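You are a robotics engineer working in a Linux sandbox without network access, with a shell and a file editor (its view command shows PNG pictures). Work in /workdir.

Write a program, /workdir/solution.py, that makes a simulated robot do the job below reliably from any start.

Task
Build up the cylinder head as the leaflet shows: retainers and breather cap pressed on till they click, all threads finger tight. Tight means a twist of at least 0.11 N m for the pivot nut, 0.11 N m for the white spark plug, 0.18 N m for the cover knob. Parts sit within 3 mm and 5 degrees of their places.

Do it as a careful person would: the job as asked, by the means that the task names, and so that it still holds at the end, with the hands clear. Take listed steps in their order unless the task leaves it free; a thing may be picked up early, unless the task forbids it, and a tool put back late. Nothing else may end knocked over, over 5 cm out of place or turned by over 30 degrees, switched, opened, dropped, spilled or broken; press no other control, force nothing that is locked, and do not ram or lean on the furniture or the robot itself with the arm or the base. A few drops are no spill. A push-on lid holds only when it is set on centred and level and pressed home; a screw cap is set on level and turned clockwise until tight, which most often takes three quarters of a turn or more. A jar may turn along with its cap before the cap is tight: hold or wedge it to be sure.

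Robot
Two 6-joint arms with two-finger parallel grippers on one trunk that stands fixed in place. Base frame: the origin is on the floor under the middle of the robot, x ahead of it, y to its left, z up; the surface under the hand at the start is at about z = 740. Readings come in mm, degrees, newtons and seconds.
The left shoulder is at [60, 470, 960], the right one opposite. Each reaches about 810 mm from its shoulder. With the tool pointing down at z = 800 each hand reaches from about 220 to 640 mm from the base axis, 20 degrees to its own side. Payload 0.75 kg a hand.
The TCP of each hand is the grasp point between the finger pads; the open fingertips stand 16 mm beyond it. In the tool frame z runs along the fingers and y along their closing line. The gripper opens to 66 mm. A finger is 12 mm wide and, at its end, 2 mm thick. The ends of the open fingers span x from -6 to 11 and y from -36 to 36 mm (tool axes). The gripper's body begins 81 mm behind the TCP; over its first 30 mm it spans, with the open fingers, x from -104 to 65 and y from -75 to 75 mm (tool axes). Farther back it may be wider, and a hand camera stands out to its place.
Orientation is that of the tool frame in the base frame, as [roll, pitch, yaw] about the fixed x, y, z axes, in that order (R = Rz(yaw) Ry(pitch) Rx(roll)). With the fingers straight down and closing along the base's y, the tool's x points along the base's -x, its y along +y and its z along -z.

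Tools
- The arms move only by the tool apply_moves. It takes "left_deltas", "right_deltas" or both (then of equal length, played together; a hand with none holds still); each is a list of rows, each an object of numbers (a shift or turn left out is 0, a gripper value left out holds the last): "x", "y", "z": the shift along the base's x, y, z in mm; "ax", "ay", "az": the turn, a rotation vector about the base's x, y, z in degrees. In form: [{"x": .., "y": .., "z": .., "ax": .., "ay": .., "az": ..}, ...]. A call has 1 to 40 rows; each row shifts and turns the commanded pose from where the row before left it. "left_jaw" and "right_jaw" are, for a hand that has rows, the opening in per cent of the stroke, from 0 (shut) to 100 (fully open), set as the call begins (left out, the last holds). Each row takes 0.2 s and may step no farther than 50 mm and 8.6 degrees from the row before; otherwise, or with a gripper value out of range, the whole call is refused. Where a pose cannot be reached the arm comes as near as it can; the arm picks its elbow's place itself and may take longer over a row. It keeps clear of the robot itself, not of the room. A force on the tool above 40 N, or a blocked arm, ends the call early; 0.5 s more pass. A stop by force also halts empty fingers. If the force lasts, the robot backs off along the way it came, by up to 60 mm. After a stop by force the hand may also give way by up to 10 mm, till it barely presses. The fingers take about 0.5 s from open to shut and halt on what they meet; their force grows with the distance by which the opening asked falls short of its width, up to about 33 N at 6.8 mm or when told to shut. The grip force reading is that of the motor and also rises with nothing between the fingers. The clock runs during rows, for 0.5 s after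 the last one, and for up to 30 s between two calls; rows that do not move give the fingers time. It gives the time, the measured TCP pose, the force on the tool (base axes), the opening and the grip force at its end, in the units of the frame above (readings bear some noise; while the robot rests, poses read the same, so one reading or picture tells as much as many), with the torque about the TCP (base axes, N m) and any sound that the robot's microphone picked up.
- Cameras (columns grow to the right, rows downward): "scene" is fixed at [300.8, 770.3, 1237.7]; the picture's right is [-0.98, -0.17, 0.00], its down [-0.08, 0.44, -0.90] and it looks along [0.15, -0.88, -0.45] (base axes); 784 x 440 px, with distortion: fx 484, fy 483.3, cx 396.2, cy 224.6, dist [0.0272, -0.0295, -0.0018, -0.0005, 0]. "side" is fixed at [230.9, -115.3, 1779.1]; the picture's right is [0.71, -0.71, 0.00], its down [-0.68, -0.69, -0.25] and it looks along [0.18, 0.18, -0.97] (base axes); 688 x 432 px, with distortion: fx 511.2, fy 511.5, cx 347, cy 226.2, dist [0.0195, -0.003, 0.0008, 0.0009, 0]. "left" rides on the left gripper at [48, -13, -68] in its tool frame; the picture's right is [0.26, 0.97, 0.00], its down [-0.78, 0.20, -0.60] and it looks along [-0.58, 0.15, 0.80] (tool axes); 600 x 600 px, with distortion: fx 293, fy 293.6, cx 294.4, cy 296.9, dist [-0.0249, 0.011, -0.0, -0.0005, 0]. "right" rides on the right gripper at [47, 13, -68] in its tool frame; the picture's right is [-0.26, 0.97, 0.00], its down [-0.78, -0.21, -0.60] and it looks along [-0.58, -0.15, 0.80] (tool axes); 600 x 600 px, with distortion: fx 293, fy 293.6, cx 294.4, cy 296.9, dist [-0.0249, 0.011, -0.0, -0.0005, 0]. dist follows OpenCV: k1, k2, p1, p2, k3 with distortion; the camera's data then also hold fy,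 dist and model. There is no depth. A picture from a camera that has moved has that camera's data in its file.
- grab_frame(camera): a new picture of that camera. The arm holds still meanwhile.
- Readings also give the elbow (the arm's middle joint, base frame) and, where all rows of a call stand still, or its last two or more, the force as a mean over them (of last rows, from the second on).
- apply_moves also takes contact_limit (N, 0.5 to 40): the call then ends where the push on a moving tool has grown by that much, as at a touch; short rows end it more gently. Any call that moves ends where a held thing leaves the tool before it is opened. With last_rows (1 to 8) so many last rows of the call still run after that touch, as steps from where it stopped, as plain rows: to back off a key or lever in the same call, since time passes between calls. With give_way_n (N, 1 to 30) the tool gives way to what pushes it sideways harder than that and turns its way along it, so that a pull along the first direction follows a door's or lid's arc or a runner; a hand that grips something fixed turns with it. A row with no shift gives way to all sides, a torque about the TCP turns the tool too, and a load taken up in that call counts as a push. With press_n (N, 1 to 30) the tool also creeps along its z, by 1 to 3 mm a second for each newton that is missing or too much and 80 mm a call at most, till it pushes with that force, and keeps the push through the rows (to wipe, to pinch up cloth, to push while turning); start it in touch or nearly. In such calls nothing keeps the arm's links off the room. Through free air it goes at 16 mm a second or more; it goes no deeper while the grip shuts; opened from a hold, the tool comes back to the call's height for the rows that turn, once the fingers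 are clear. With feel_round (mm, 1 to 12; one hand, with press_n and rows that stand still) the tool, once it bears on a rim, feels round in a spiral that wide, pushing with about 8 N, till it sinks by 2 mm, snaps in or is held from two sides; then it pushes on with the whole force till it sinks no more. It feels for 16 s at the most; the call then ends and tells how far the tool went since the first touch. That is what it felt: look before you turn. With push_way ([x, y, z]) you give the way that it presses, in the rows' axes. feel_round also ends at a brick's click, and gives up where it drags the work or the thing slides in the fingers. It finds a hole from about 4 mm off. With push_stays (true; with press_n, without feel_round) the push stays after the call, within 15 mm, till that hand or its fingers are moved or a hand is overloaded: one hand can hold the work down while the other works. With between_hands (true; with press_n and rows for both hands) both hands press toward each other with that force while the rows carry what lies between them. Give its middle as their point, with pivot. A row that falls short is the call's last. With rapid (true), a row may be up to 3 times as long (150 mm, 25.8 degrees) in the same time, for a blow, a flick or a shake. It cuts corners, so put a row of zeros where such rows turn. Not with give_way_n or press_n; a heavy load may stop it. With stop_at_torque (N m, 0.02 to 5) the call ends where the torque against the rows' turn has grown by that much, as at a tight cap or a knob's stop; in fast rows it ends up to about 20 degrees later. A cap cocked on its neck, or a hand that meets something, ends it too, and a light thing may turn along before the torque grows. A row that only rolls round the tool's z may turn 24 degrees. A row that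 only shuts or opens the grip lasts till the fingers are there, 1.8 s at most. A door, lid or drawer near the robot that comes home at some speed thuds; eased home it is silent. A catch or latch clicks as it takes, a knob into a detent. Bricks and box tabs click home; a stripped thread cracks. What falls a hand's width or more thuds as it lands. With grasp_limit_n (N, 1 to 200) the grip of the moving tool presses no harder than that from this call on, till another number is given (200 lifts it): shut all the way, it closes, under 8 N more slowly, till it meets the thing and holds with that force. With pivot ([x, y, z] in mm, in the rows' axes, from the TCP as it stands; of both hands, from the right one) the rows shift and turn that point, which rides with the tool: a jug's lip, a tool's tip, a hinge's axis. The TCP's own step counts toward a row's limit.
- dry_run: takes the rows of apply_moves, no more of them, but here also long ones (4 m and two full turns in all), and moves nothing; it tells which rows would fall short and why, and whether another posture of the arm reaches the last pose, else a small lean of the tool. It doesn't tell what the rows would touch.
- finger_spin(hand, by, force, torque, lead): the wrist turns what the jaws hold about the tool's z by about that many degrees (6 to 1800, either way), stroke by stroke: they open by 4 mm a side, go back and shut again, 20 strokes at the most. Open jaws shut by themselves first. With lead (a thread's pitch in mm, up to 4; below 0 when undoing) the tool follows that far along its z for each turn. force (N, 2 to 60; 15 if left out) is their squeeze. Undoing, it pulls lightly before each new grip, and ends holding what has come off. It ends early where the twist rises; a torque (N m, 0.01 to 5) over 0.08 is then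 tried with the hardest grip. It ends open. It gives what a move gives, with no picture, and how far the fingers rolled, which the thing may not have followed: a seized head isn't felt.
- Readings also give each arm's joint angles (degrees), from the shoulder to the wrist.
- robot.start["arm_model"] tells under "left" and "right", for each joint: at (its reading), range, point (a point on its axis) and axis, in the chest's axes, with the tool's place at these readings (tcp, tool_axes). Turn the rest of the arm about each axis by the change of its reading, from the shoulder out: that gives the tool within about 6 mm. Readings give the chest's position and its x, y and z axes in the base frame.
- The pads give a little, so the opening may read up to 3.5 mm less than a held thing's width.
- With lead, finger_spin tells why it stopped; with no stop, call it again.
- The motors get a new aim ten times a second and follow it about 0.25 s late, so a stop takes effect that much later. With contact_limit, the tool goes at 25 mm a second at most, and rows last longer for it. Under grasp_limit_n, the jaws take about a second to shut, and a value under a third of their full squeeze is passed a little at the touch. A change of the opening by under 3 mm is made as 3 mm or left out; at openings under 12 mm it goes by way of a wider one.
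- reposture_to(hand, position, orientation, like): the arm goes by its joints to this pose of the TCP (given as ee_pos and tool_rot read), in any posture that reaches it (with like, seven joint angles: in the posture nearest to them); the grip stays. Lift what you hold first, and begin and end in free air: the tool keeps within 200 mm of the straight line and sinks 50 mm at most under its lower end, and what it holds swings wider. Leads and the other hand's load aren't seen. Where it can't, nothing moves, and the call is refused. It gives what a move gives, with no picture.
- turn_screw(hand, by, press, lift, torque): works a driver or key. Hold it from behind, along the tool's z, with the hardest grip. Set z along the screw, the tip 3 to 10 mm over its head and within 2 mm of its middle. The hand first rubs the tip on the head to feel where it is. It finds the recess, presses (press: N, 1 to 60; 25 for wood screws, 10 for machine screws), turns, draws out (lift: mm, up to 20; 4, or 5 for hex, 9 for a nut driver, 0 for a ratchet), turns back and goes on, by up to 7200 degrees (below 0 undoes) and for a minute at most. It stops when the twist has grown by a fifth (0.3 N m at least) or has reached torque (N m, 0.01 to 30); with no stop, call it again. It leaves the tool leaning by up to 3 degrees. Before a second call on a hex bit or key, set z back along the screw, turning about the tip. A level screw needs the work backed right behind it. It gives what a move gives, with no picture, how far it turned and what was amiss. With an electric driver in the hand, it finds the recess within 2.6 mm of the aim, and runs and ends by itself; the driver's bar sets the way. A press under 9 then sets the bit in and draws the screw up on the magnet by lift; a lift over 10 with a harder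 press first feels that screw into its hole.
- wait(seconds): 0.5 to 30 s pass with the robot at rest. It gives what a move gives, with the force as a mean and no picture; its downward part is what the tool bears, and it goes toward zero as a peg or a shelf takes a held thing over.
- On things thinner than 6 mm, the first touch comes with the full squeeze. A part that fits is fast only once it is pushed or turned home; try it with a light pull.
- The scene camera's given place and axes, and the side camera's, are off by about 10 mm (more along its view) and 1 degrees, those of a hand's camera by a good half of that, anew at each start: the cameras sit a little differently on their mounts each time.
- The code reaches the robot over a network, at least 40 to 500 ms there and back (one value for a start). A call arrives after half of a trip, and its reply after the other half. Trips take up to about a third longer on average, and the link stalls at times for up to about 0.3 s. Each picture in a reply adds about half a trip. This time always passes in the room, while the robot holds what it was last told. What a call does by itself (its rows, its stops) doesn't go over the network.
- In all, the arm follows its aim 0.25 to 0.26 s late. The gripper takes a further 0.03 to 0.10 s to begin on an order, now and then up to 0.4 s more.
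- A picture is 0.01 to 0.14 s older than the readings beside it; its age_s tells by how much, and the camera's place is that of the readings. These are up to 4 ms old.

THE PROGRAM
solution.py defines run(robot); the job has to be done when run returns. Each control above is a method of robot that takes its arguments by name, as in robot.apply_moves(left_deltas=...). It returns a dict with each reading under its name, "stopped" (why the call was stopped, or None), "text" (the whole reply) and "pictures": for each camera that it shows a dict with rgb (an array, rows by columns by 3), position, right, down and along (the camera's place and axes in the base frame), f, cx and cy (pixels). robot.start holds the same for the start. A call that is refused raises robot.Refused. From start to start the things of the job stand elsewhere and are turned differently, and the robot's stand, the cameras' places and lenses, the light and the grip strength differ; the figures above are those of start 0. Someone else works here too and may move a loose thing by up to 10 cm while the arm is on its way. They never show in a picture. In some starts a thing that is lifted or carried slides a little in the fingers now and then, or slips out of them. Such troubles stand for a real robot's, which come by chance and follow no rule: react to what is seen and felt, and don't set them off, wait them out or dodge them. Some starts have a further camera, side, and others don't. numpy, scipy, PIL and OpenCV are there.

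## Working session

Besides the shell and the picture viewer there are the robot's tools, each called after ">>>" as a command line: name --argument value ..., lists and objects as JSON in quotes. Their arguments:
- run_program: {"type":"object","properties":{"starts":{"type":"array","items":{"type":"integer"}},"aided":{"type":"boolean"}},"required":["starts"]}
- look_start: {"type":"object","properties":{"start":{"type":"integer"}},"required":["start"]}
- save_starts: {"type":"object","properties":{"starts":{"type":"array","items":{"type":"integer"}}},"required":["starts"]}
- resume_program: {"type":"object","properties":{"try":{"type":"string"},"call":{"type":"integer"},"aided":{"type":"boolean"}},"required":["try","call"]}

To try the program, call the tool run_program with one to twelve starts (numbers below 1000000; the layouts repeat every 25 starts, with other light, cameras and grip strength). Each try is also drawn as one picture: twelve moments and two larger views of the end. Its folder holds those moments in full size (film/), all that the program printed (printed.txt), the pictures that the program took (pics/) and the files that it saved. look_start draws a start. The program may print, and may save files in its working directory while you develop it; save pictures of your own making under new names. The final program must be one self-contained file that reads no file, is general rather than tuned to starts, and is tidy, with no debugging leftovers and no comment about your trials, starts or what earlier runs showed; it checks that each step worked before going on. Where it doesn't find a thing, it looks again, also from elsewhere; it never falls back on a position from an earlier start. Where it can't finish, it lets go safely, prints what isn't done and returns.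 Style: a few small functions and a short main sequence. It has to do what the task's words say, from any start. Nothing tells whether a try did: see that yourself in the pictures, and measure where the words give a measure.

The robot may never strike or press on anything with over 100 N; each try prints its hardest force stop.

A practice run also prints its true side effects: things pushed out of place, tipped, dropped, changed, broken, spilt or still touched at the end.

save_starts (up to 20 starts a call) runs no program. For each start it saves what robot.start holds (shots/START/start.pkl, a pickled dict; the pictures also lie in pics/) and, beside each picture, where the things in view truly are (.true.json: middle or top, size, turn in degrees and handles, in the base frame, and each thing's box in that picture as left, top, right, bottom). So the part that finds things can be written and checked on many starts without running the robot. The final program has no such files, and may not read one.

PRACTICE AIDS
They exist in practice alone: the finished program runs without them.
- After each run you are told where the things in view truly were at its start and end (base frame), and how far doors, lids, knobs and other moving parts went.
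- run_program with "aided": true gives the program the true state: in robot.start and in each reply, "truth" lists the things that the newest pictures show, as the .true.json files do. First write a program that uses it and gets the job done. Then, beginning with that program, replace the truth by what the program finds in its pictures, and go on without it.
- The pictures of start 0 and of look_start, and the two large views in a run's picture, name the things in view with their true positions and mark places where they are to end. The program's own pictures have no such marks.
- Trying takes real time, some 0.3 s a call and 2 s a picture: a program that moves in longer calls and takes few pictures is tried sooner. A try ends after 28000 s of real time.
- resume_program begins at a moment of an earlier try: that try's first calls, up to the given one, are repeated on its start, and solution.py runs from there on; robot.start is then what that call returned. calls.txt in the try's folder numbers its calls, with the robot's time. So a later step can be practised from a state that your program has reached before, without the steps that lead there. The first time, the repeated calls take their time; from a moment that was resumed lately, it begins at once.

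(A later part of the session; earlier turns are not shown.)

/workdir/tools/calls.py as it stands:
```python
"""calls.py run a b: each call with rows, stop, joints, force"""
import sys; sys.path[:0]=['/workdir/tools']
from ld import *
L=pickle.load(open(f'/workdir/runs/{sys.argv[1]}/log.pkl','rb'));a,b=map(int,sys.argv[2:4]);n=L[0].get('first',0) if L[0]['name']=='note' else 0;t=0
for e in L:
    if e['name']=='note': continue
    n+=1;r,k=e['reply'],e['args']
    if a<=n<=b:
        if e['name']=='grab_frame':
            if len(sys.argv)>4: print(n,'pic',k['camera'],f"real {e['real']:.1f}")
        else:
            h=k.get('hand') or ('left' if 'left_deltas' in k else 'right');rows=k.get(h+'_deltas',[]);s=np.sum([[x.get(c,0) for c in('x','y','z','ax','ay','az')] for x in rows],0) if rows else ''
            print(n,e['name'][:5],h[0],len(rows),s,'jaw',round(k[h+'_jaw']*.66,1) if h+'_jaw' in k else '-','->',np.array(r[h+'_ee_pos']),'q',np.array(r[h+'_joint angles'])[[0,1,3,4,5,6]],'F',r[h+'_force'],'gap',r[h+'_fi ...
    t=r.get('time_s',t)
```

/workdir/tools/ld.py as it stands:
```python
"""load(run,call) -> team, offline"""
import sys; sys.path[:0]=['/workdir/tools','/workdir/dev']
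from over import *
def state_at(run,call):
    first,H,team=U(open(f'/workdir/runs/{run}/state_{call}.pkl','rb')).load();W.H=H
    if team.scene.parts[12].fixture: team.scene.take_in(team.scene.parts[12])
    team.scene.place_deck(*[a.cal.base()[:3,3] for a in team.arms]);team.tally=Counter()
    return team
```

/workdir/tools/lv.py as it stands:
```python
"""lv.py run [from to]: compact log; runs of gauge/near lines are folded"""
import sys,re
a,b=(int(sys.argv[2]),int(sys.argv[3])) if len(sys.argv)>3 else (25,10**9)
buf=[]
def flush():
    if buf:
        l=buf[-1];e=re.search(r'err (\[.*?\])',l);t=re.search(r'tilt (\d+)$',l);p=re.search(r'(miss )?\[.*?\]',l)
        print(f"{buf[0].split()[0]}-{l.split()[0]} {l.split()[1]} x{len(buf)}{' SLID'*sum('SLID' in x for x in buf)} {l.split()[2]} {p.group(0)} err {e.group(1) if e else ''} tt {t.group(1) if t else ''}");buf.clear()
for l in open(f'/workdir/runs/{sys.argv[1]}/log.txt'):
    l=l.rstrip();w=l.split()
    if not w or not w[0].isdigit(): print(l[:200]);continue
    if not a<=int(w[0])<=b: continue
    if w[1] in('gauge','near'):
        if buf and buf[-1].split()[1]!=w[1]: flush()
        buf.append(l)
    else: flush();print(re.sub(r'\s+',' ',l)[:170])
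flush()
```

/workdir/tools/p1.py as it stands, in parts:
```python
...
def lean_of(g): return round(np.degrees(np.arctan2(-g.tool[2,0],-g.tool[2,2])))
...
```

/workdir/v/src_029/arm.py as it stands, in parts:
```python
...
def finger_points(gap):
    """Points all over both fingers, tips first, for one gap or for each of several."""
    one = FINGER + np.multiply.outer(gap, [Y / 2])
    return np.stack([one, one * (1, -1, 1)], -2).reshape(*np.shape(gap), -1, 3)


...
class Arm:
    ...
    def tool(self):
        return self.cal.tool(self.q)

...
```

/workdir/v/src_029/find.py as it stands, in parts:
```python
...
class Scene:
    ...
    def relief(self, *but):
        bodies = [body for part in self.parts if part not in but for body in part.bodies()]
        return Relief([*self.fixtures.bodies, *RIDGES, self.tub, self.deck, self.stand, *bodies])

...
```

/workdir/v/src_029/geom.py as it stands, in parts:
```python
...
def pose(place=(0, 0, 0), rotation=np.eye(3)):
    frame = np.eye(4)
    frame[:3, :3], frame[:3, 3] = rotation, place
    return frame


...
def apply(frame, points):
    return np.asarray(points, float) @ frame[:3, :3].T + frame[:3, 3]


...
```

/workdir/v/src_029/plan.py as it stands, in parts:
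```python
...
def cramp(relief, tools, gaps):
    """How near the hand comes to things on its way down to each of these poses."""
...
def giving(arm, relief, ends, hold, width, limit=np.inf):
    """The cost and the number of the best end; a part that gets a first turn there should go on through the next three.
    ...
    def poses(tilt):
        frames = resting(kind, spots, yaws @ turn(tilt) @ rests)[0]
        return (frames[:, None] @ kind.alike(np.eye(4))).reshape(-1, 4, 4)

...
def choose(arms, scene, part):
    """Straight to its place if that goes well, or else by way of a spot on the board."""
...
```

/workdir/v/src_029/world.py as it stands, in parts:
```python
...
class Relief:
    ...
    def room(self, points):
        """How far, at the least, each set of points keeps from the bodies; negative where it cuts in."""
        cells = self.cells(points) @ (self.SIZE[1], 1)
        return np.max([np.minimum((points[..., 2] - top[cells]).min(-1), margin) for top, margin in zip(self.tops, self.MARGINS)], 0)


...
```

```bash
cd /workdir; python3 tools/lv.py 029_start168 770 964 | grep -v "gauge\|lower\|near\| rocker " | cut -c1-150; python3 tools/calls.py 029_start159 630 648 | cut -c1-190
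```

```text
770 twist [ 16.8 -20.3 157.8] roll 68.0 F [-9.8, -16.6, -0.2] T [0.16, 0.11, 0.16] gap 13.4 None
773 twist [ 18.4 -18.7 163. ] roll 67.8 F [-9.7, -13.5, 3.3] T [0.04, 0.07, 0.18] gap 0.0 None
773 !! SETBACK nut the fingers have slid off F [-9.7, -13.5, 3.3] T [0.04, 0.07, 0.18] gap 0.0
776 == nut#9 placed=True t=1147 real=3106 cpu=251
776 stroke right 120 lean 30 [ 38.9 55.4 33. 25.5 85. -72.7] [ 56.4 54.6 34.6 -30.8 83.8 68.6]
779 weak look right 0.21052631578947367
781 weak look right 0.24175824175824176
787 twist [ 16.8 -19.9 158.3] roll 68.3 F [-9.0, -12.5, 0.5] T [0.07, 0.13, 0.09] gap 13.4 None
790 twist [ 18.6 -19.1 162.8] roll 68.0 F [-9.2, -12.4, 3.3] T [0.06, 0.06, 0.12] gap 0.0 None
790 !! SETBACK nut the fingers have slid off F [-9.2, -12.4, 3.3] T [0.06, 0.06, 0.12] gap 0.0
793 == nut#9 placed=True t=1186 real=3179 cpu=260
793 stroke right 120 lean 30 [ 38.9 55.2 33.5 25.6 84.6 -72.8] [ 56.4 54.3 35.3 -30.8 83.3 68.8]
797 weak look right 0.2030716723549488
799 weak look right 0.3113207547169811
809 twist [ 13.1 -20.1 153.1] roll 68.3 F [-14.2, -20.0, 0.4] T [0.2, 0.17, 0.13] gap 13.1 None
812 twist [ 19.3 -19.1 162. ] roll 67.8 F [-10.0, -14.4, 4.4] T [0.05, 0.09, 0.17] gap 0.0 None
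812 !! SETBACK nut the fingers have slid off F [-10.0, -14.4, 4.4] T [0.05, 0.09, 0.17] gap 0.0
815 == nut#9 placed=True t=1228 real=3266 cpu=268
815 stroke right 120 lean 30 [ 39. 55.6 32.7 25.5 85. -72.6] [ 56.5 54.6 34.7 -30.8 83.6 68.6]
818 weak look right 0.1941747572815534
820 weak look right 0.2996389891696751
826 twist [ 14.3 -19.1 154.9] roll 68.1 F [-13.7, -19.7, 1.4] T [0.1, 0.2, 0.17] gap 13.1 None
829 twist [ 18.9 -18.7 161.5] roll 68.3 F [-8.1, -13.3, 3.1] T [0.06, 0.07, 0.14] gap 0.0 None
829 !! SETBACK nut the fingers have slid off F [-8.1, -13.3, 3.1] T [0.06, 0.07, 0.14] gap 0.0
832 == nut#9 placed=True t=1267 real=3359 cpu=275
832 stroke right 120 lean 30 [ 38.9 55.4 33.4 25.6 84.7 -72.8] [ 56.4 54.3 35.5 -30.8 83.1 68.8]
835 weak look right 0.20819112627986347
837 weak look right 0.30866425992779783
843 twist [ 13.9 -19.9 154. ] roll 68.2 F [-12.8, -18.8, -0.5] T [0.05, 0.2, 0.13] gap 13.1 None
846 twist [ 17.7 -19.1 159.9] roll 68.3 F [-8.8, -14.1, 1.6] T [0.02, 0.09, 0.11] gap 0.0 None
846 !! SETBACK nut the fingers have slid off F [-8.8, -14.1, 1.6] T [0.02, 0.09, 0.11] gap 0.0
849 == nut#9 placed=True t=1305 real=3425 cpu=283
849 stroke right 120 lean 30 [ 38.9 55.7 32.7 25.6 85.1 -72.7] [ 56.3 54.4 35.2 -30.8 83.3 68.7]
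853 weak look right 0.2565130260521042
855 weak look right 0.37589928057553956
861 twist [ 17.8 -19.9 156.1] roll 68.4 F [-8.7, -11.9, 0.7] T [0.01, 0.14, 0.17] gap 15.0 None
864 twist [ 18.4 -19.7 159.6] roll 68.3 F [-8.9, -14.1, 4.1] T [0.08, 0.05, 0.17] gap 0.0 None
864 !! SETBACK nut the fingers have slid off F [-8.9, -14.1, 4.1] T [0.08, 0.05, 0.17] gap 0.0
867 == nut#9 placed=True t=1344 real=3496 cpu=289
867 stroke right 120 lean 30 [ 39. 55.4 33.5 25.5 84.5 -72.9] [ 56.4 54.3 35.6 -30.8 83. 68.8]
870 weak look right 0.2516025641025641
872 weak look right 0.37169811320754714
880 twist [ 17. -20. 154.3] roll 68.6 F [-7.6, -10.5, 2.5] T [0.1, 0.19, 0.22] gap 13.4 None
883 twist [ 19.6 -20.1 157.2] roll 68.7 F [-9.8, -15.6, 2.6] T [0.09, 0.17, 0.12] gap 13.1 None
886 twist [ 18.9 -18.2 159.4] roll 68.4 F [-8.6, -11.8, 3.0] T [0.02, 0.03, 0.14] gap 0.0 None
886 !! SETBACK nut the fingers have slid off F [-8.6, -11.8, 3.0] T [0.02, 0.03, 0.14] gap 0.0
889 == nut#9 placed=True t=1395 real=3606 cpu=297
889 stroke right 120 lean 30 [ 38.9 55.5 33.5 25.6 84.5 -72.9] [ 56.4 54.3 35.7 -30.8 82.9 68.8]
892 weak look right 0.20626151012891344
894 weak look right 0.3088803088803089
900 twist [ 18.3 -20.7 152.7] roll 67.9 F [-11.4, -17.3, 0.6] T [0.17, 0.01, 0.15] gap 13.1 None
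903 twist [ 19.7 -20.4 160.1] roll 68.0 F [-10.5, -14.4, 5.4] T [-0.01, 0.14, 0.18] gap 12.8 None
906 twist [ 18.7 -19.2 157.7] roll 68.5 F [-9.2, -14.1, 4.8] T [0.08, 0.07, 0.16] gap 0.0 None
906 !! SETBACK nut the fingers have slid off F [-9.2, -14.1, 4.8] T [0.08, 0.07, 0.16] gap 0.0
909 == nut#9 placed=True t=1447 real=3732 cpu=305
909 stroke right 120 lean 30 [ 38.9 55.6 33.4 25.6 84.5 -72.8] [ 56.4 54.5 35.5 -30.8 82.9 68.8]
914 weak look right 0.631578947368421
916 weak look right 0.648068669527897
917 weak look right 0.6573275862068966
919 weak look right 0.6065573770491803
920 twist [ 16.1 -16.7 154.2] roll 70.3 F [-5.9, -11.9, 0.2] T [0.06, 0.1, 0.18] gap 13.1 None
922 weak look right 0.6288888888888889
923 twist [ 20.4 -18.7 157.3] roll 69.7 F [-6.6, -11.0, 1.6] T [0.07, 0.05, 0.15] gap 0.0 None
923 !! SETBACK nut the fingers have slid off F [-6.6, -11.0, 1.6] T [0.07, 0.05, 0.15] gap 0.0
926 == nut#9 placed=True t=1483 real=3828 cpu=308
926 stroke right 120 lean 30 [ 38.8 53.5 37.6 25.8 82.3 -74.2] [ 56.5 52.3 40. -31.1 80.4 70.1]
933 weak look right 0.654945054945055
934 weak look right 0.6527472527472528
936 weak look right 0.2518248175182482
940 twist [ 16.8 -20. 153.6] roll 63.5 F [8.0, 12.4, 3.2] T [0.07, -0.01, 0.06] gap 13.4 8
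943 twist [ 18.1 -17.8 157. ] roll 68.3 F [-8.4, -12.9, 1.1] T [0.11, 0.04, 0.12] gap 0.0 None
943 !! SETBACK nut the fingers have slid off F [-8.4, -12.9, 1.1] T [0.11, 0.04, 0.12] gap 0.0
946 == nut#9 placed=True t=1527 real=3941 cpu=314
946 stroke right 120 lean 36 [ 37.1 53.4 39.9 32.3 80.3 -77.9] [ 58. 52.1 42.5 -37.5 78.2 74.2]
959 twist [ 18.8 -18.5 150.8] roll -14.2 F [-4.7, -4.5, -4.3] T [-0.08, 0.08, 0.05] gap 13.4 4
961 snug [ 18.1 -19.3 150.5] roll -32.0 F [9.7, 8.3, -1.3] T [-0.09, 0.08, -0.02] gap 13.4 |true [ 18. -20. 145.] err [0. 0. 2.8] yaw 149 tilt 0
964 tight [ 18. -20. 141.] tilt 0.1 yaw -58 0.64 True |true [ 18. -20. 145.] err [ 0. -0.1 2.3] yaw 147 tilt 0
964 == plug#10 placed=False t=1559 real=4019 cpu=316
964 plan plug right cost 27 lean -63 w 11.5 gap 18.53667535595367 final True tilt 28
631 apply l 23 [-151.6  469.    23.8   28.    17.6   78.4] jaw - -> [ 313.5  423.3 1011.1] q [ 10.4 -25.4 124.8   0.1  70.1   0.8] F [6.6, -1.4, 0.7] gap 20.7 dt 7.9/5.4  
632 apply r 14 [-46.2  79.6  -3.7 -30.7 -17.5  -3.3] jaw 22.7 -> [474.3 -62.4 953.4] q [ 42.5  57.3  17.2   6.1 103.4 -68.7] F [1.6, 1.8, 1.0] gap 22.6 dt 3.8/3.2  
634 apply r 3 [  0.9  -0.7 -12.7   0.6  -0.6   0.1] jaw - -> [473.3 -63.2 929. ] q [ 42.5  52.9  30.6   6.   94.6 -69.3] F [16.9, 15.2, 2.4] gap 22.6 dt 2.3/1.9  
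636 apply r 3 [ 0.5  0.1  4.   0.2 -0.1  0.2] jaw - -> [473.3 -63.1 938.8] q [ 42.5  52.7  29.    6.1  96.  -69.3] F [4.7, 3.8, 0.4] gap 22.6 dt 1.5/1.0  
638 apply r 2 [ -0.   -0.4 -14.3  -1.2   1.2   0.1] jaw - -> [472.2 -64.4 932.6] q [ 42.5  53.4  28.8   6.   96.5 -69.6] F [-12.6, -10.5, -2.7] gap 22.6 dt 1.3/1.2  
641 apply r 3 [ 0.5  1.  -5.6  1.1 -1.  -0.1] jaw - -> [473.6 -63.1 913.1] q [ 42.5  53.1  33.2   6.   92.3 -69.7] F [15.8, 14.8, 1.9] gap 22.6 dt 1.8/1.3  
643 apply r 2 [0.4 0.2 4.1 0.1 0.1 0.2] jaw - -> [472.  -63.6 915.4] q [ 42.5  52.9  33.1   6.2  92.9 -70. ] F [-1.0, -1.2, -4.4] gap 22.6 dt 1.2/1.3  
645 apply r 11 [   3.4    0.    -9.2    3.5    4.1 -120.1] jaw 0.0 -> [477.7 -66.8 916.1] q [45.4 48.9 40.6 -4.1 86.1 52.4] F [-13.5, -14.8, 0.4] gap 13.3 dt 3.3/8.8  
646 apply r 14 [ -3.4  -0.6   7.5  -3.2  -4.6 120. ] jaw 22.7 -> [474.3 -63.1 927.2] q [ 42.5  51.1  34.4   5.7  91.5 -69.8] F [6.5, 6.3, 2.7] gap 23.3 dt 3.4/3.7  
648 apply r 11 [   3.3    0.7  -10.     3.2    4.6 -119.9] jaw 0.0 -> [484.  -68.6 926.6] q [45.  48.8 38.9 -4.6 86.9 52.4] F [-9.1, -11.8, 1.6] gap 0.0 dt 3.2/6.2  
```

```bash
cd /workdir; python3 tools/calls.py 029_start168 773 790 | cut -c1-190; python3 tools/over.py 029_start168 600 0.8 3 771 779 781 783 785 788
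```

```text
773 apply r 19 [   1.1    1.9   -1.8    0.9   -6.7 -122.7] jaw 0.0 -> [478.8 -23.  926.3] q [ 56.2  53.9  34.5 -30.2  83.7  67.7] F [-9.7, -13.5, 3.3] gap 0.0 dt 5.6/11.5  
774 apply r 2 [ 1.5 -1.5 14.4  1.  -0.3  0.1] jaw - -> [478.6 -23.2 926. ] q [ 56.2  54.1  34.2 -30.1  84.   67.9] F [4.5, 7.8, 2.5] gap 0.0 dt 1.0/1.9  
775 apply r 3 [0 0 0 0 0 0] jaw 8.0 -> [480.6 -23.2 929.8] q [ 56.1  53.6  34.4 -30.1  83.4  67.9] F [-1.4, -2.8, 0.3] gap 8.0 dt 1.4/2.9  
776 repos r 0  jaw - -> [480.5 -22.8 930.1] q [ 56.1  53.6  34.4 -30.   83.3  67.9] F [6.1, 8.5, 1.7] gap 8.0 dt 0.8/1.4  
777 apply r 4 [-1.7 -0.9 35.5  0.1  0.5 -0.3] jaw - -> [480.4 -20.9 963. ] q [ 56.   57.5  20.2 -29.3  92.3  63.1] F [7.2, 10.1, -0.2] gap 8.0 dt 1.6/1.0  
778 apply r 29 [ -5.2  -4.5 -30.3  13.4  27.  118.8] jaw 22.7 -> [473.2 -27.7 924.3] q [ 39.   62.9  15.2  24.9  97.5 -65.8] F [5.8, 5.2, -3.1] gap 23.0 dt 7.0/4.9  
780 apply r 4 [ 1.6  2.6 -0.5  2.1 -2.5  0.5] jaw - -> [477.  -27.8 944.2] q [ 38.7  53.   31.3  25.   87.2 -70.8] F [-12.5, -10.5, -2.7] gap 23.0 dt 4.9/4.2  
782 apply r 3 [ -0.8   0.9 -12.7   0.4   1.3   0.3] jaw - -> [475.  -24.6 928.3] q [ 38.8  55.   30.6  25.8  87.2 -71.4] F [3.2, 2.7, 2.4] gap 23.0 dt 4.3/3.9  
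785 apply r 3 [  0.5   0.3 -16.6  -0.8   0.7   0.7] jaw - -> [474.8 -24.8 913.1] q [ 38.8  56.4  30.6  25.8  87.  -71.9] F [-6.4, -5.2, 0.6] gap 23.0 dt 2.4/1.1  
787 apply r 19 [   1.9    2.7    8.9    1.7   -8.6 -123.4] jaw 0.0 -> [477.5 -24.  921.2] q [ 56.3  53.2  36.8 -30.2  82.3  68.3] F [-9.0, -12.5, 0.5] gap 13.4 dt 4.9/13.6  
788 apply r 22 [ -2.   -2.6  -0.2  -1.    7.1 123.1] jaw 22.7 -> [474.4 -23.9 923.5] q [ 39.   53.7  33.9  25.4  84.7 -72.9] F [2.2, 0.7, 2.9] gap 23.4 dt 5.2/5.0  
790 apply r 19 [   2.     2.3   -1.4    0.9   -7.2 -123.2] jaw 0.0 -> [478.8 -23.4 925.6] q [ 56.3  53.9  34.6 -30.5  83.7  67.9] F [-9.2, -12.4, 3.3] gap 0.0 dt 6.0/10.3  Traceback (most recent call last):
  File "/workdir/tools/over.py", line 25, in <module>
    E=EE[run]=EE.get(run) or entries(run);e=E[int(a.rstrip('n'))];p=picture(e)
                                            ~^^^^^^^^^^^^^^^^^^^^
KeyError: 771
```

View /workdir/v/a.png

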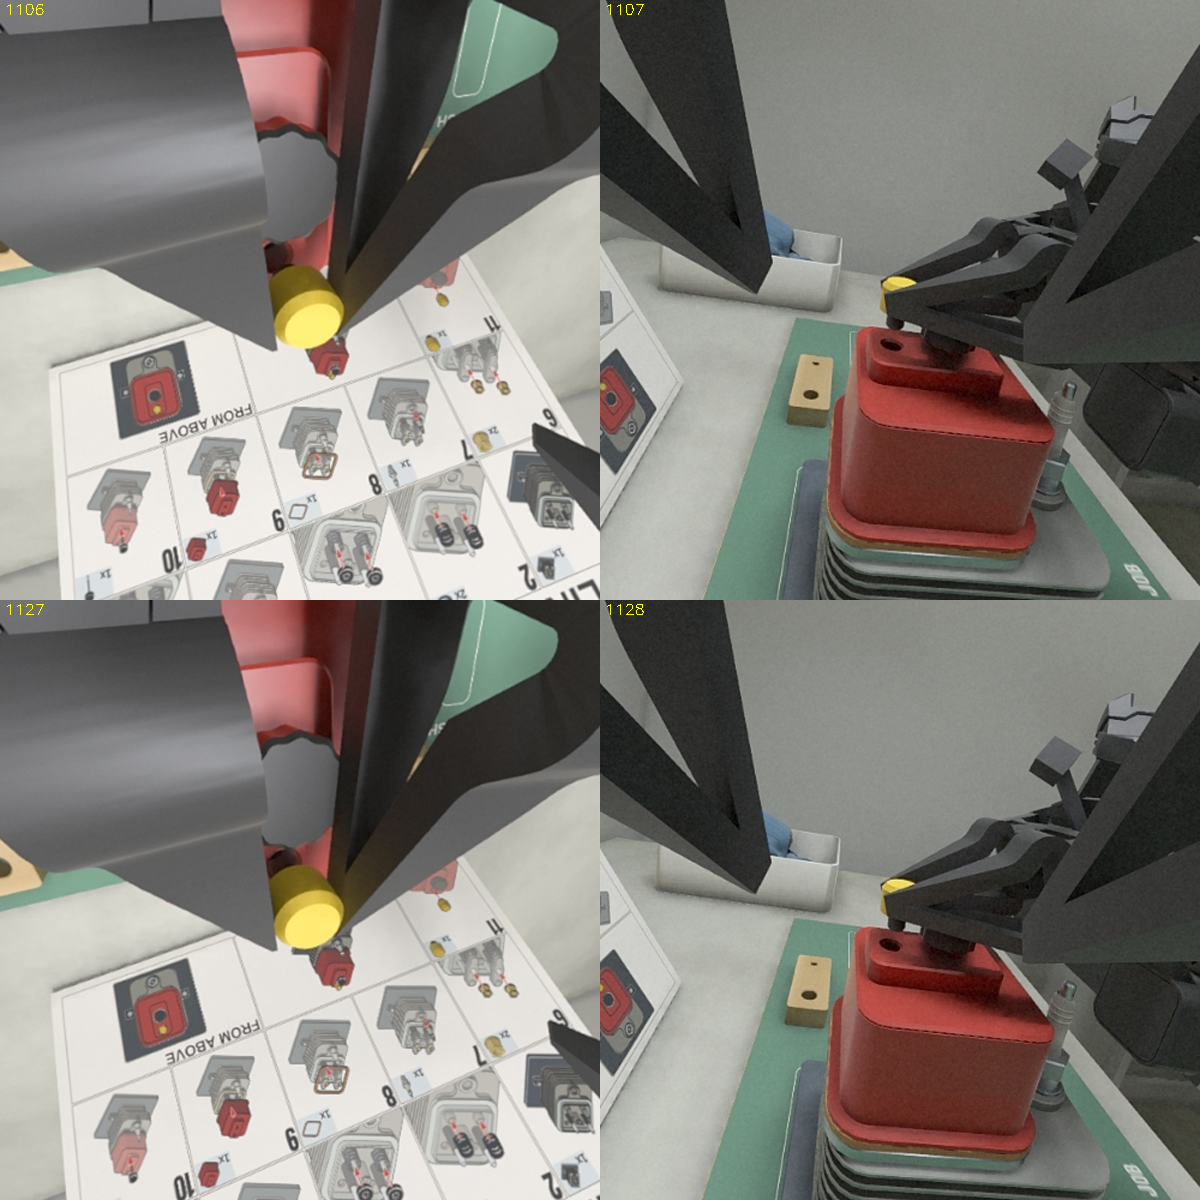

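```bash
cd /workdir; python3 tools/over.py 029_start168 600 0.8 3 779 781 783 784 786 789
```

```text
(no output)
```

View /workdir/v/a.png

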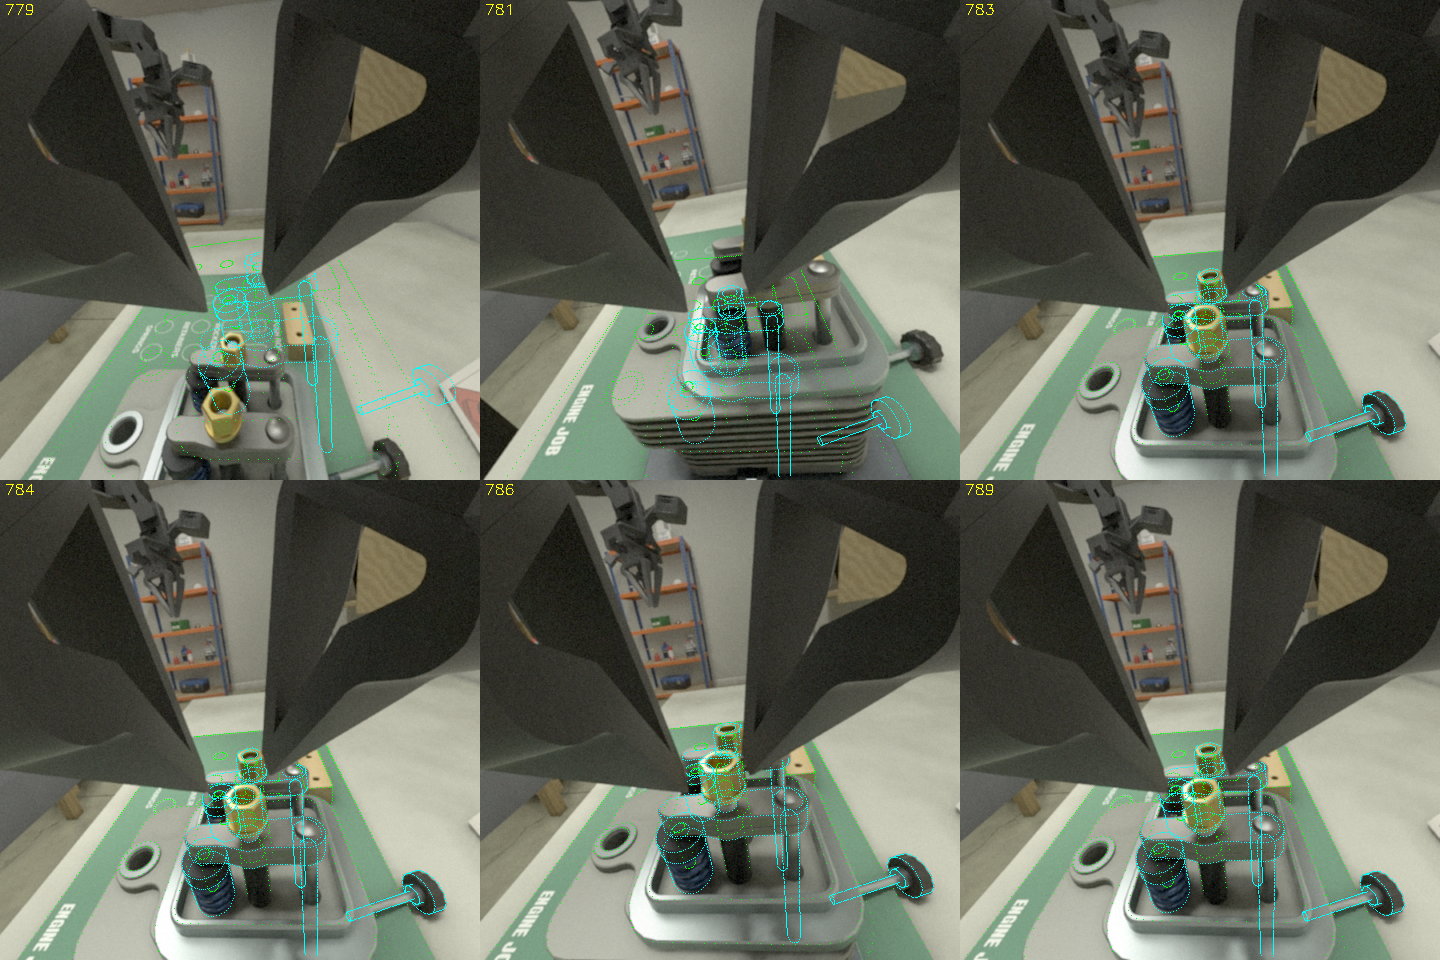

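```bash
cd /workdir; sed -n 290,349p src/find.py; sed -n 374,460p src/find.py; grep -n "reversible\|alike(" src/*.py | cut -c1-140; grep -n "^def settled" -A16 src/find.py; grep -n "^def allowed" -A4 src/kin.py
```

```text
def overlap(a, b):
    """Whether two (kind, pose) take up the same room."""
    return any((depth_outside(moved(k1.shape.solids, f1), apply(f2, k2.sketch.skin[:, :3])) < 2).mean() > 0.25
               for (k1, f1), (k2, f2) in ((a, b), (b, a)))


def allot(leads, wanted):
    """Of the (evidence, kind, pose) leads those that fit together best, at most as many of each kind as are wanted."""
    if not leads:
        return []
    rows = [[lead[1] is kind for lead in leads] for kind in wanted]
    clashes = [np.isin(np.arange(len(leads)), pair) for pair in itertools.combinations(range(len(leads)), 2)
               if overlap(leads[pair[0]][1:], leads[pair[1]][1:])]
    limits = LinearConstraint(np.array(rows + clashes, float), 0, [*wanted.values()] + [1] * len(clashes))
    worth = [score * kind.size ** 0.25 for score, kind, _ in leads]
    chosen = milp(-np.array(worth), constraints=limits, integrality=1, bounds=(0, 1)).x > 0.5
    return sorted(itertools.compress(leads, chosen), key=lambda lead: -lead[0])


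class Scene:
    """What stands where, as far as it is known."""

    GROUPS = [COVER], [GASKET], [SPRING, NUT, CAP], [KNOB, PLUG, ROCKER, RETAINER, ROD]
    LOOKALIKES = {NUT: CAP, RETAINER: KNOB}

    def __init__(self):
        self.fixtures, self.parts, self.refuted = fixtures(), parts_list(), []
        self.table, self.tub, self.deck, self.stand = TABLE, TUB, None, STAND * (1, 1.6, 1) + 170 * X
        self.home, self.leaflet_found = np.eye(4), False    # home: where the board stood at first

    @property
    def furniture(self):
        return [faces(corners) for corners in (self.table, self.tub, self.deck)]

    @property
    def leaflet(self):
        return faces(self.stand)

    def place_deck(self, left, right):
        """The robot's deck lies under its shoulders."""
        self.deck = apply(pose((left + right) / 2, turn((bearing(left - right) - 90) * Z)), DECK)

    def follow(self, motion):
        """The board has made this motion; what touches the table has stayed behind."""
        back = inv(motion)
        self.home, self.refuted = back @ self.home, []
        self.table, self.tub, self.deck, self.stand = (apply(back, corners) for corners in (self.table, self.tub, self.deck, self.stand))
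        for part in self.parts:
            if part.pose is not None and part.kind.lowest(part.pose) < 3 - BOARD_THICK:
                part.pose, part.sure = settled(part.kind, back @ part.pose), False

    def relief(self, *but):
        bodies = [body for part in self.parts if part not in but for body in part.bodies()]
        return Relief([*self.fixtures.bodies, *RIDGES, self.tub, self.deck, self.stand, *bodies])

    def part_solids(self, *but):
        return [solid for part in self.parts if part not in but for solid in part.solids()]

    def leads(self, kind, pictures, places, least):
        """Evidence, kind and pose for each place at which such a part may lie."""
        for place in places:
            score, frame = match(pictures, kind, place)
            middle = apply(frame, kind.middle)
            if score > 0 and (floor_height(middle) >= 0 or middle[0] > self.table[:, 0].min()):
                frame, share = decide(kind, frame, best_views(pictures, middle))
                doubts = sum(other is kind and norm(middle - where) < 15 for other, where in self.refuted)
                doubts += 2 * (self.leaflet_found and depth_outside([self.leaflet], apply(frame, kind.hull)).min() < -7)
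                doubts += 9 * any(overlap((kind, frame), (part.kind, part.pose)) for part in self.parts if part.perched)
                note("lead", kind, frame, score, share)  # dev
                score = (score + 0.4 * (share - 0.7)) * 0.6 ** doubts
                if score > least:
                    yield score, kind, frame

    def locate(self, parts, pictures, middle=(20, 0), reach=(255, 450), hints=(), least=0.02):
        """Look for these parts in the pictures; one that isn't there is left without a pose."""
        for part in parts:
            part.lose()
        for picture in pictures:
            study(picture, [*self.fixtures.solids, *self.furniture, self.leaflet])
            hide(picture, self.part_solids())
            self.screen(picture, None)
        for group in self.GROUPS:
            wanted, leads = Counter(part.kind for part in parts if part.kind in group), []
            for kind, count in wanted.items():
                places = sightings(pictures, kind, middle, reach)[:2 if hints else 4 + count]
                leads += self.leads(kind, pictures, [*hints, *places], least)
            for score, kind, frame in allot(leads, wanted):
                part = next(part for part in parts if part.kind is kind and part.pose is None)
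                part.pose = frame
                part.score = score  # dev
                for picture in pictures:
                    hide(picture, part.solids())

    def shows(self, part, picture, frame, share):
        """Whether a fit that found this share of the edges is borne out by the picture's colours and clearer edges."""
        study(picture, self.obstacles(part))
        like, shown = likeness(picture, part.kind, frame[None], 1)
        return share + 2 * like[0] / max(shown[0], 0.1) > 0.5

    def refute(self, part):
        """What was taken for this part may be something else."""
        part.lose()
        self.refuted.append((part.kind, part.last_seen))

    def relocate(self, part, pictures, reach, hints=()):
        """Look for a part round where it was last seen, minding that a lookalike may be what lies there."""
        part.lose()
        rivals = {other: other.pose for other in self.parts
                  if other.kind is self.LOOKALIKES.get(part.kind) and not other.perched and not other.sure}
        self.locate([part, *rivals], pictures, part.last_seen[:2], (reach, reach), hints, least=0.12 if floor_height(part.last_seen) >= 0 else 0.07)
        for other, former in rivals.items():
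            other.pose = other.pose if part.pose is None and other.pose is not None else former

    def confirm(self, part, picture):
        """Check in a close picture that the part lies where and how it was believed to."""
        kind, former = part.kind, part.pose
        if part.perched or part.sure:
            sink, rock = (0.3, 1) if part.perched else (0.1, 0.3)
            part.pose, share, _ = track(kind, former, [picture], (1, 1, sink, rock, rock, 3), (5, 5, 12 * sink, 8 * rock, 8 * rock, 15))
            if not self.shows(part, picture, part.pose, share):
                self.refute(part)
        else:
            self.relocate(part, [picture], 20 + kind.size / 2, [part.middle()[:2]])
            part.sure = part.pose is not None and norm(turn_vector(inv(former) @ kind.nearest(part.pose, former))) < 35
            if not part.sure:
                part.lose()
        return part.pose is not None
src/find.py:115:    ups = [like[:3, :3] @ rest[2] * (1.4 if rest is kind.rests[0] else 1) for like in kind.alike(np.eye(4)) for rest in kind
src/parts.py:25:    reversible: bool = False
src/parts.py:42:    def alike(self, frame):
src/parts.py:44:        ends = [frame, frame @ about(self.middle, 180 * X)][:1 + self.reversible]
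src/parts.py:49:        frame = min(self.alike(frame), key=lambda like: norm((like - other)[:3, :3]))
src/parts.py:74:              grips((0, 0, 15), 19) + grips((0, 0, 10.5), 21, roll=90, fee=12), clear=35, ledge=32, drop=7, topple=24, rever
src/parts.py:76:                grips((0, 0, 6.3), 20), clear=13, ledge=9.7, loose=1, drop=8, topple=44, reversible=True, click=(7.5, 12.5))
src/parts.py:78:           grips((0, 0, 85), 6.5), clear=61, ledge=57.5, drop=5, lean=72, reversible=True)
src/plan.py:105:    starts, count = part.kind.alike(part.pose), len(grasp.fee)
src/plan.py:154:        return (frames[:, None] @ kind.alike(np.eye(4))).reshape(-1, 4, 4)
112:def settled(kind, frame):
113-    """The pose into which a part falls from this one, on flat ground."""
114-    up = frame[2, :3]
115-    ups = [like[:3, :3] @ rest[2] * (1.4 if rest is kind.rests[0] else 1) for like in kind.alike(np.eye(4)) for rest in kind.rests]
116-    near = max(ups, key=lambda other: other @ up)
117-    rotation = frame[:3, :3] @ turn(unit(np.cross(near, up)) * angle(near, up))
118-    return resting(kind, apply(frame, kind.middle)[None, :2], rotation[None])[0][0]
119-
120-
121-def likeness(picture, kind, frames, blur):
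122-    """For each pose the evidence in a picture, from -1 to 1, and how much of the part would show."""
123-    views, skin, rows = inv(picture.pose) @ frames, kind.sketch.skin, kind.sketch.rows
124-    eyes = inv(views)[:, :3, 3]
125-
126-    def facing(points, normals):
127-        return eyes @ normals.T - (points * normals).sum(1)
128-
31:def allowed(q, margin=0):
32-    margin = margin * np.array([1, 0.5, 1, 1, 1, 1])
33-    return ((LIMITS[:, 0] + margin < q) & (q < LIMITS[:, 1] - margin)).all(-1)
34-
35-
```

```bash
cd /workdir; grep -n "^class Relief" -A44 src/world.py; grep -n "^def fingers" -A14 src/*.py | cut -d- -f3- ; cat > /tmp/t.py <<'E'
import sys; sys.path[:0]=['/workdir/tools']
from ld import *
t=state_at('029_start163',1078);s=t.scene;p=s.parts[14]
print(s.parts[13].pose[:3,3])
plan=choose(t.arms,s,p);rel=s.relief(p)
c,k=giving(plan.arm,rel,plan.ends,plan.grasp.hold,plan.grasp.width);tool=plan.ends.poses[k]@plan.grasp.hold
print(plan.cost,c,lean_of(plan.grasp),tool[:3,2],tool[:3,3])
for g in (16.4,17.5,20,22.5,25): print(g,rel.room(apply(tool,finger_points(g))[None]),cramp(rel,tool[None],g))
E
python3 /tmp/t.py
```

```text
52:class Relief:
53-    """A height map of convex bodies on the table, also widened by several margins."""
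54-
55-    CELL, SIZE, MARGINS = 1.5, np.array([640, 1000]), np.float32([-1.5, 0, 1.5, 3, 4.5, 7.5, 12, 24])
56-
57-    def __init__(self, bodies):
58-        top, sky = np.full(self.SIZE, -BOARD_THICK, np.float32), 1e6 * Z
59-        for corners in bodies:
60-            window = tuple(slice(low, high + 1) for low, high in zip(self.cells(corners.min(0)), self.cells(corners.max(0))))
61-            xy = (np.mgrid[window].reshape(2, -1).T - self.SIZE / 2) * self.CELL
62-            height = sky[2] * (1 - entry(faces(corners), sky, np.c_[xy, np.zeros(len(xy))] - sky))
63-            top[window] = np.maximum(top[window], height.reshape(top[window].shape))
64-        layers = [cv2.erode(top, None), top]
65-        for k in range(round(self.MARGINS[-1] / self.CELL)):
66-            layers.append(cv2.dilate(layers[-1], cv2.getStructuringElement((cv2.MORPH_RECT, cv2.MORPH_CROSS)[k % 2], (3, 3))))
67-        self.tops = np.array([layers[round(margin / self.CELL) + 1].ravel() for margin in self.MARGINS])
68-
69-    def cells(self, points):
70-        return np.rint(points[..., :2] / self.CELL + self.SIZE / 2).astype(int).clip(0, self.SIZE - 1)
71-
72-    def room(self, points):
73-        """How far, at the least, each set of points keeps from the bodies; negative where it cuts in."""
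74-        cells = self.cells(points) @ (self.SIZE[1], 1)
75-        return np.max([np.minimum((points[..., 2] - top[cells]).min(-1), margin) for top, margin in zip(self.tops, self.MARGINS)], 0)
76-
77-
78-def find_board(pictures):
79-    """The rough pose of the work frame in the base frame, from the board's green."""
80-    grid = np.dstack([*np.mgrid[0:1000:8, -1000:1000:8], np.full((125, 250), TABLE_HEIGHT + BOARD_THICK)])
81-    green, seen = np.zeros((2, *grid.shape[:2]), np.float32)
82-    for picture in pictures:
83-        points = apply(inv(picture.pose), grid)
84-        r, g, b = sample(cv2.blur(np.float32(picture.rgb), (3, 3)), picture.pixels(points)).transpose(2, 0, 1) + 4
85-        shown = picture.shows(points.reshape(-1, 3)).reshape(seen.shape)
86-        green += shown * (g > 1.27 * r) * (g > b) * (b > 0.7 * g)
87-        seen += shown * (g > 0.4 * np.percentile(picture.rgb, 90))
88-    vote, fits = green / np.maximum(np.maximum(seen, green), 1), []
89-    for yaw in np.arange(-30, 30.1, 1.5):
90-        cells = np.dstack(np.mgrid[-440:441:8, -440:441:8]) @ turn(yaw * Z)[:2, :2]
91-        inside = (np.abs(cells - BOARD_MIDDLE) < np.divide(BOARD_SIZE, 2)).all(2) & (np.abs(cells) > 80).any(2)
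92-        score = cv2.filter2D(vote, -1, np.float32(inside), borderType=cv2.BORDER_CONSTANT)
93-        score = cv2.GaussianBlur(score, (0, 0), 2)
94-        fits.append((score.max(), yaw, grid.reshape(-1, 3)[score.argmax()]))
95-    score, yaw, place = max(fits, key=lambda found: found[0] * (1 - (found[1] / 100) ** 2))
96-    return pose(place, turn(yaw * Z)) if score > 300 else None
src/kin.py:36:def fingers(gap, length=1.0, margin=0.0):
    """Corners of both fingers; `length` 1 reaches 35 mm back from the tips."""
    corners = np.vstack([FINGER_TIP, FINGER_TIP + length * (FINGER_ROOT - FINGER_TIP)])
    corners = corners + margin * np.array([(-1, -1, 1), (1, -1, 1), (1, 1, 1), (-1, 1, 1)] * 2)
    return [(corners + gap / 2 * Y) * (1, s, 1) for s in (1, -1)]


def finger_outline(gap):
    pairs = ((0, 4), (0, 1), (2, 6))
    return Shape([], lines=[finger[[a, b]] for finger in fingers(gap, 0.9) for a, b in pairs], step=1.0)


class Calibration:
    """Kalman filter of what one arm's readings leave out.

[ 17.4   0.1 109.9]
45.12408391606523 40.55059722895329 -72 [ 1.   0.  -0.3] [ 33.8  -0.5 174.2]
16.4 [-18.3] [inf]
17.5 [-18.3] [inf]
20 [-1.5] [inf]
22.5 [0.] [24.8]
25 [1.5] [6.1]
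```

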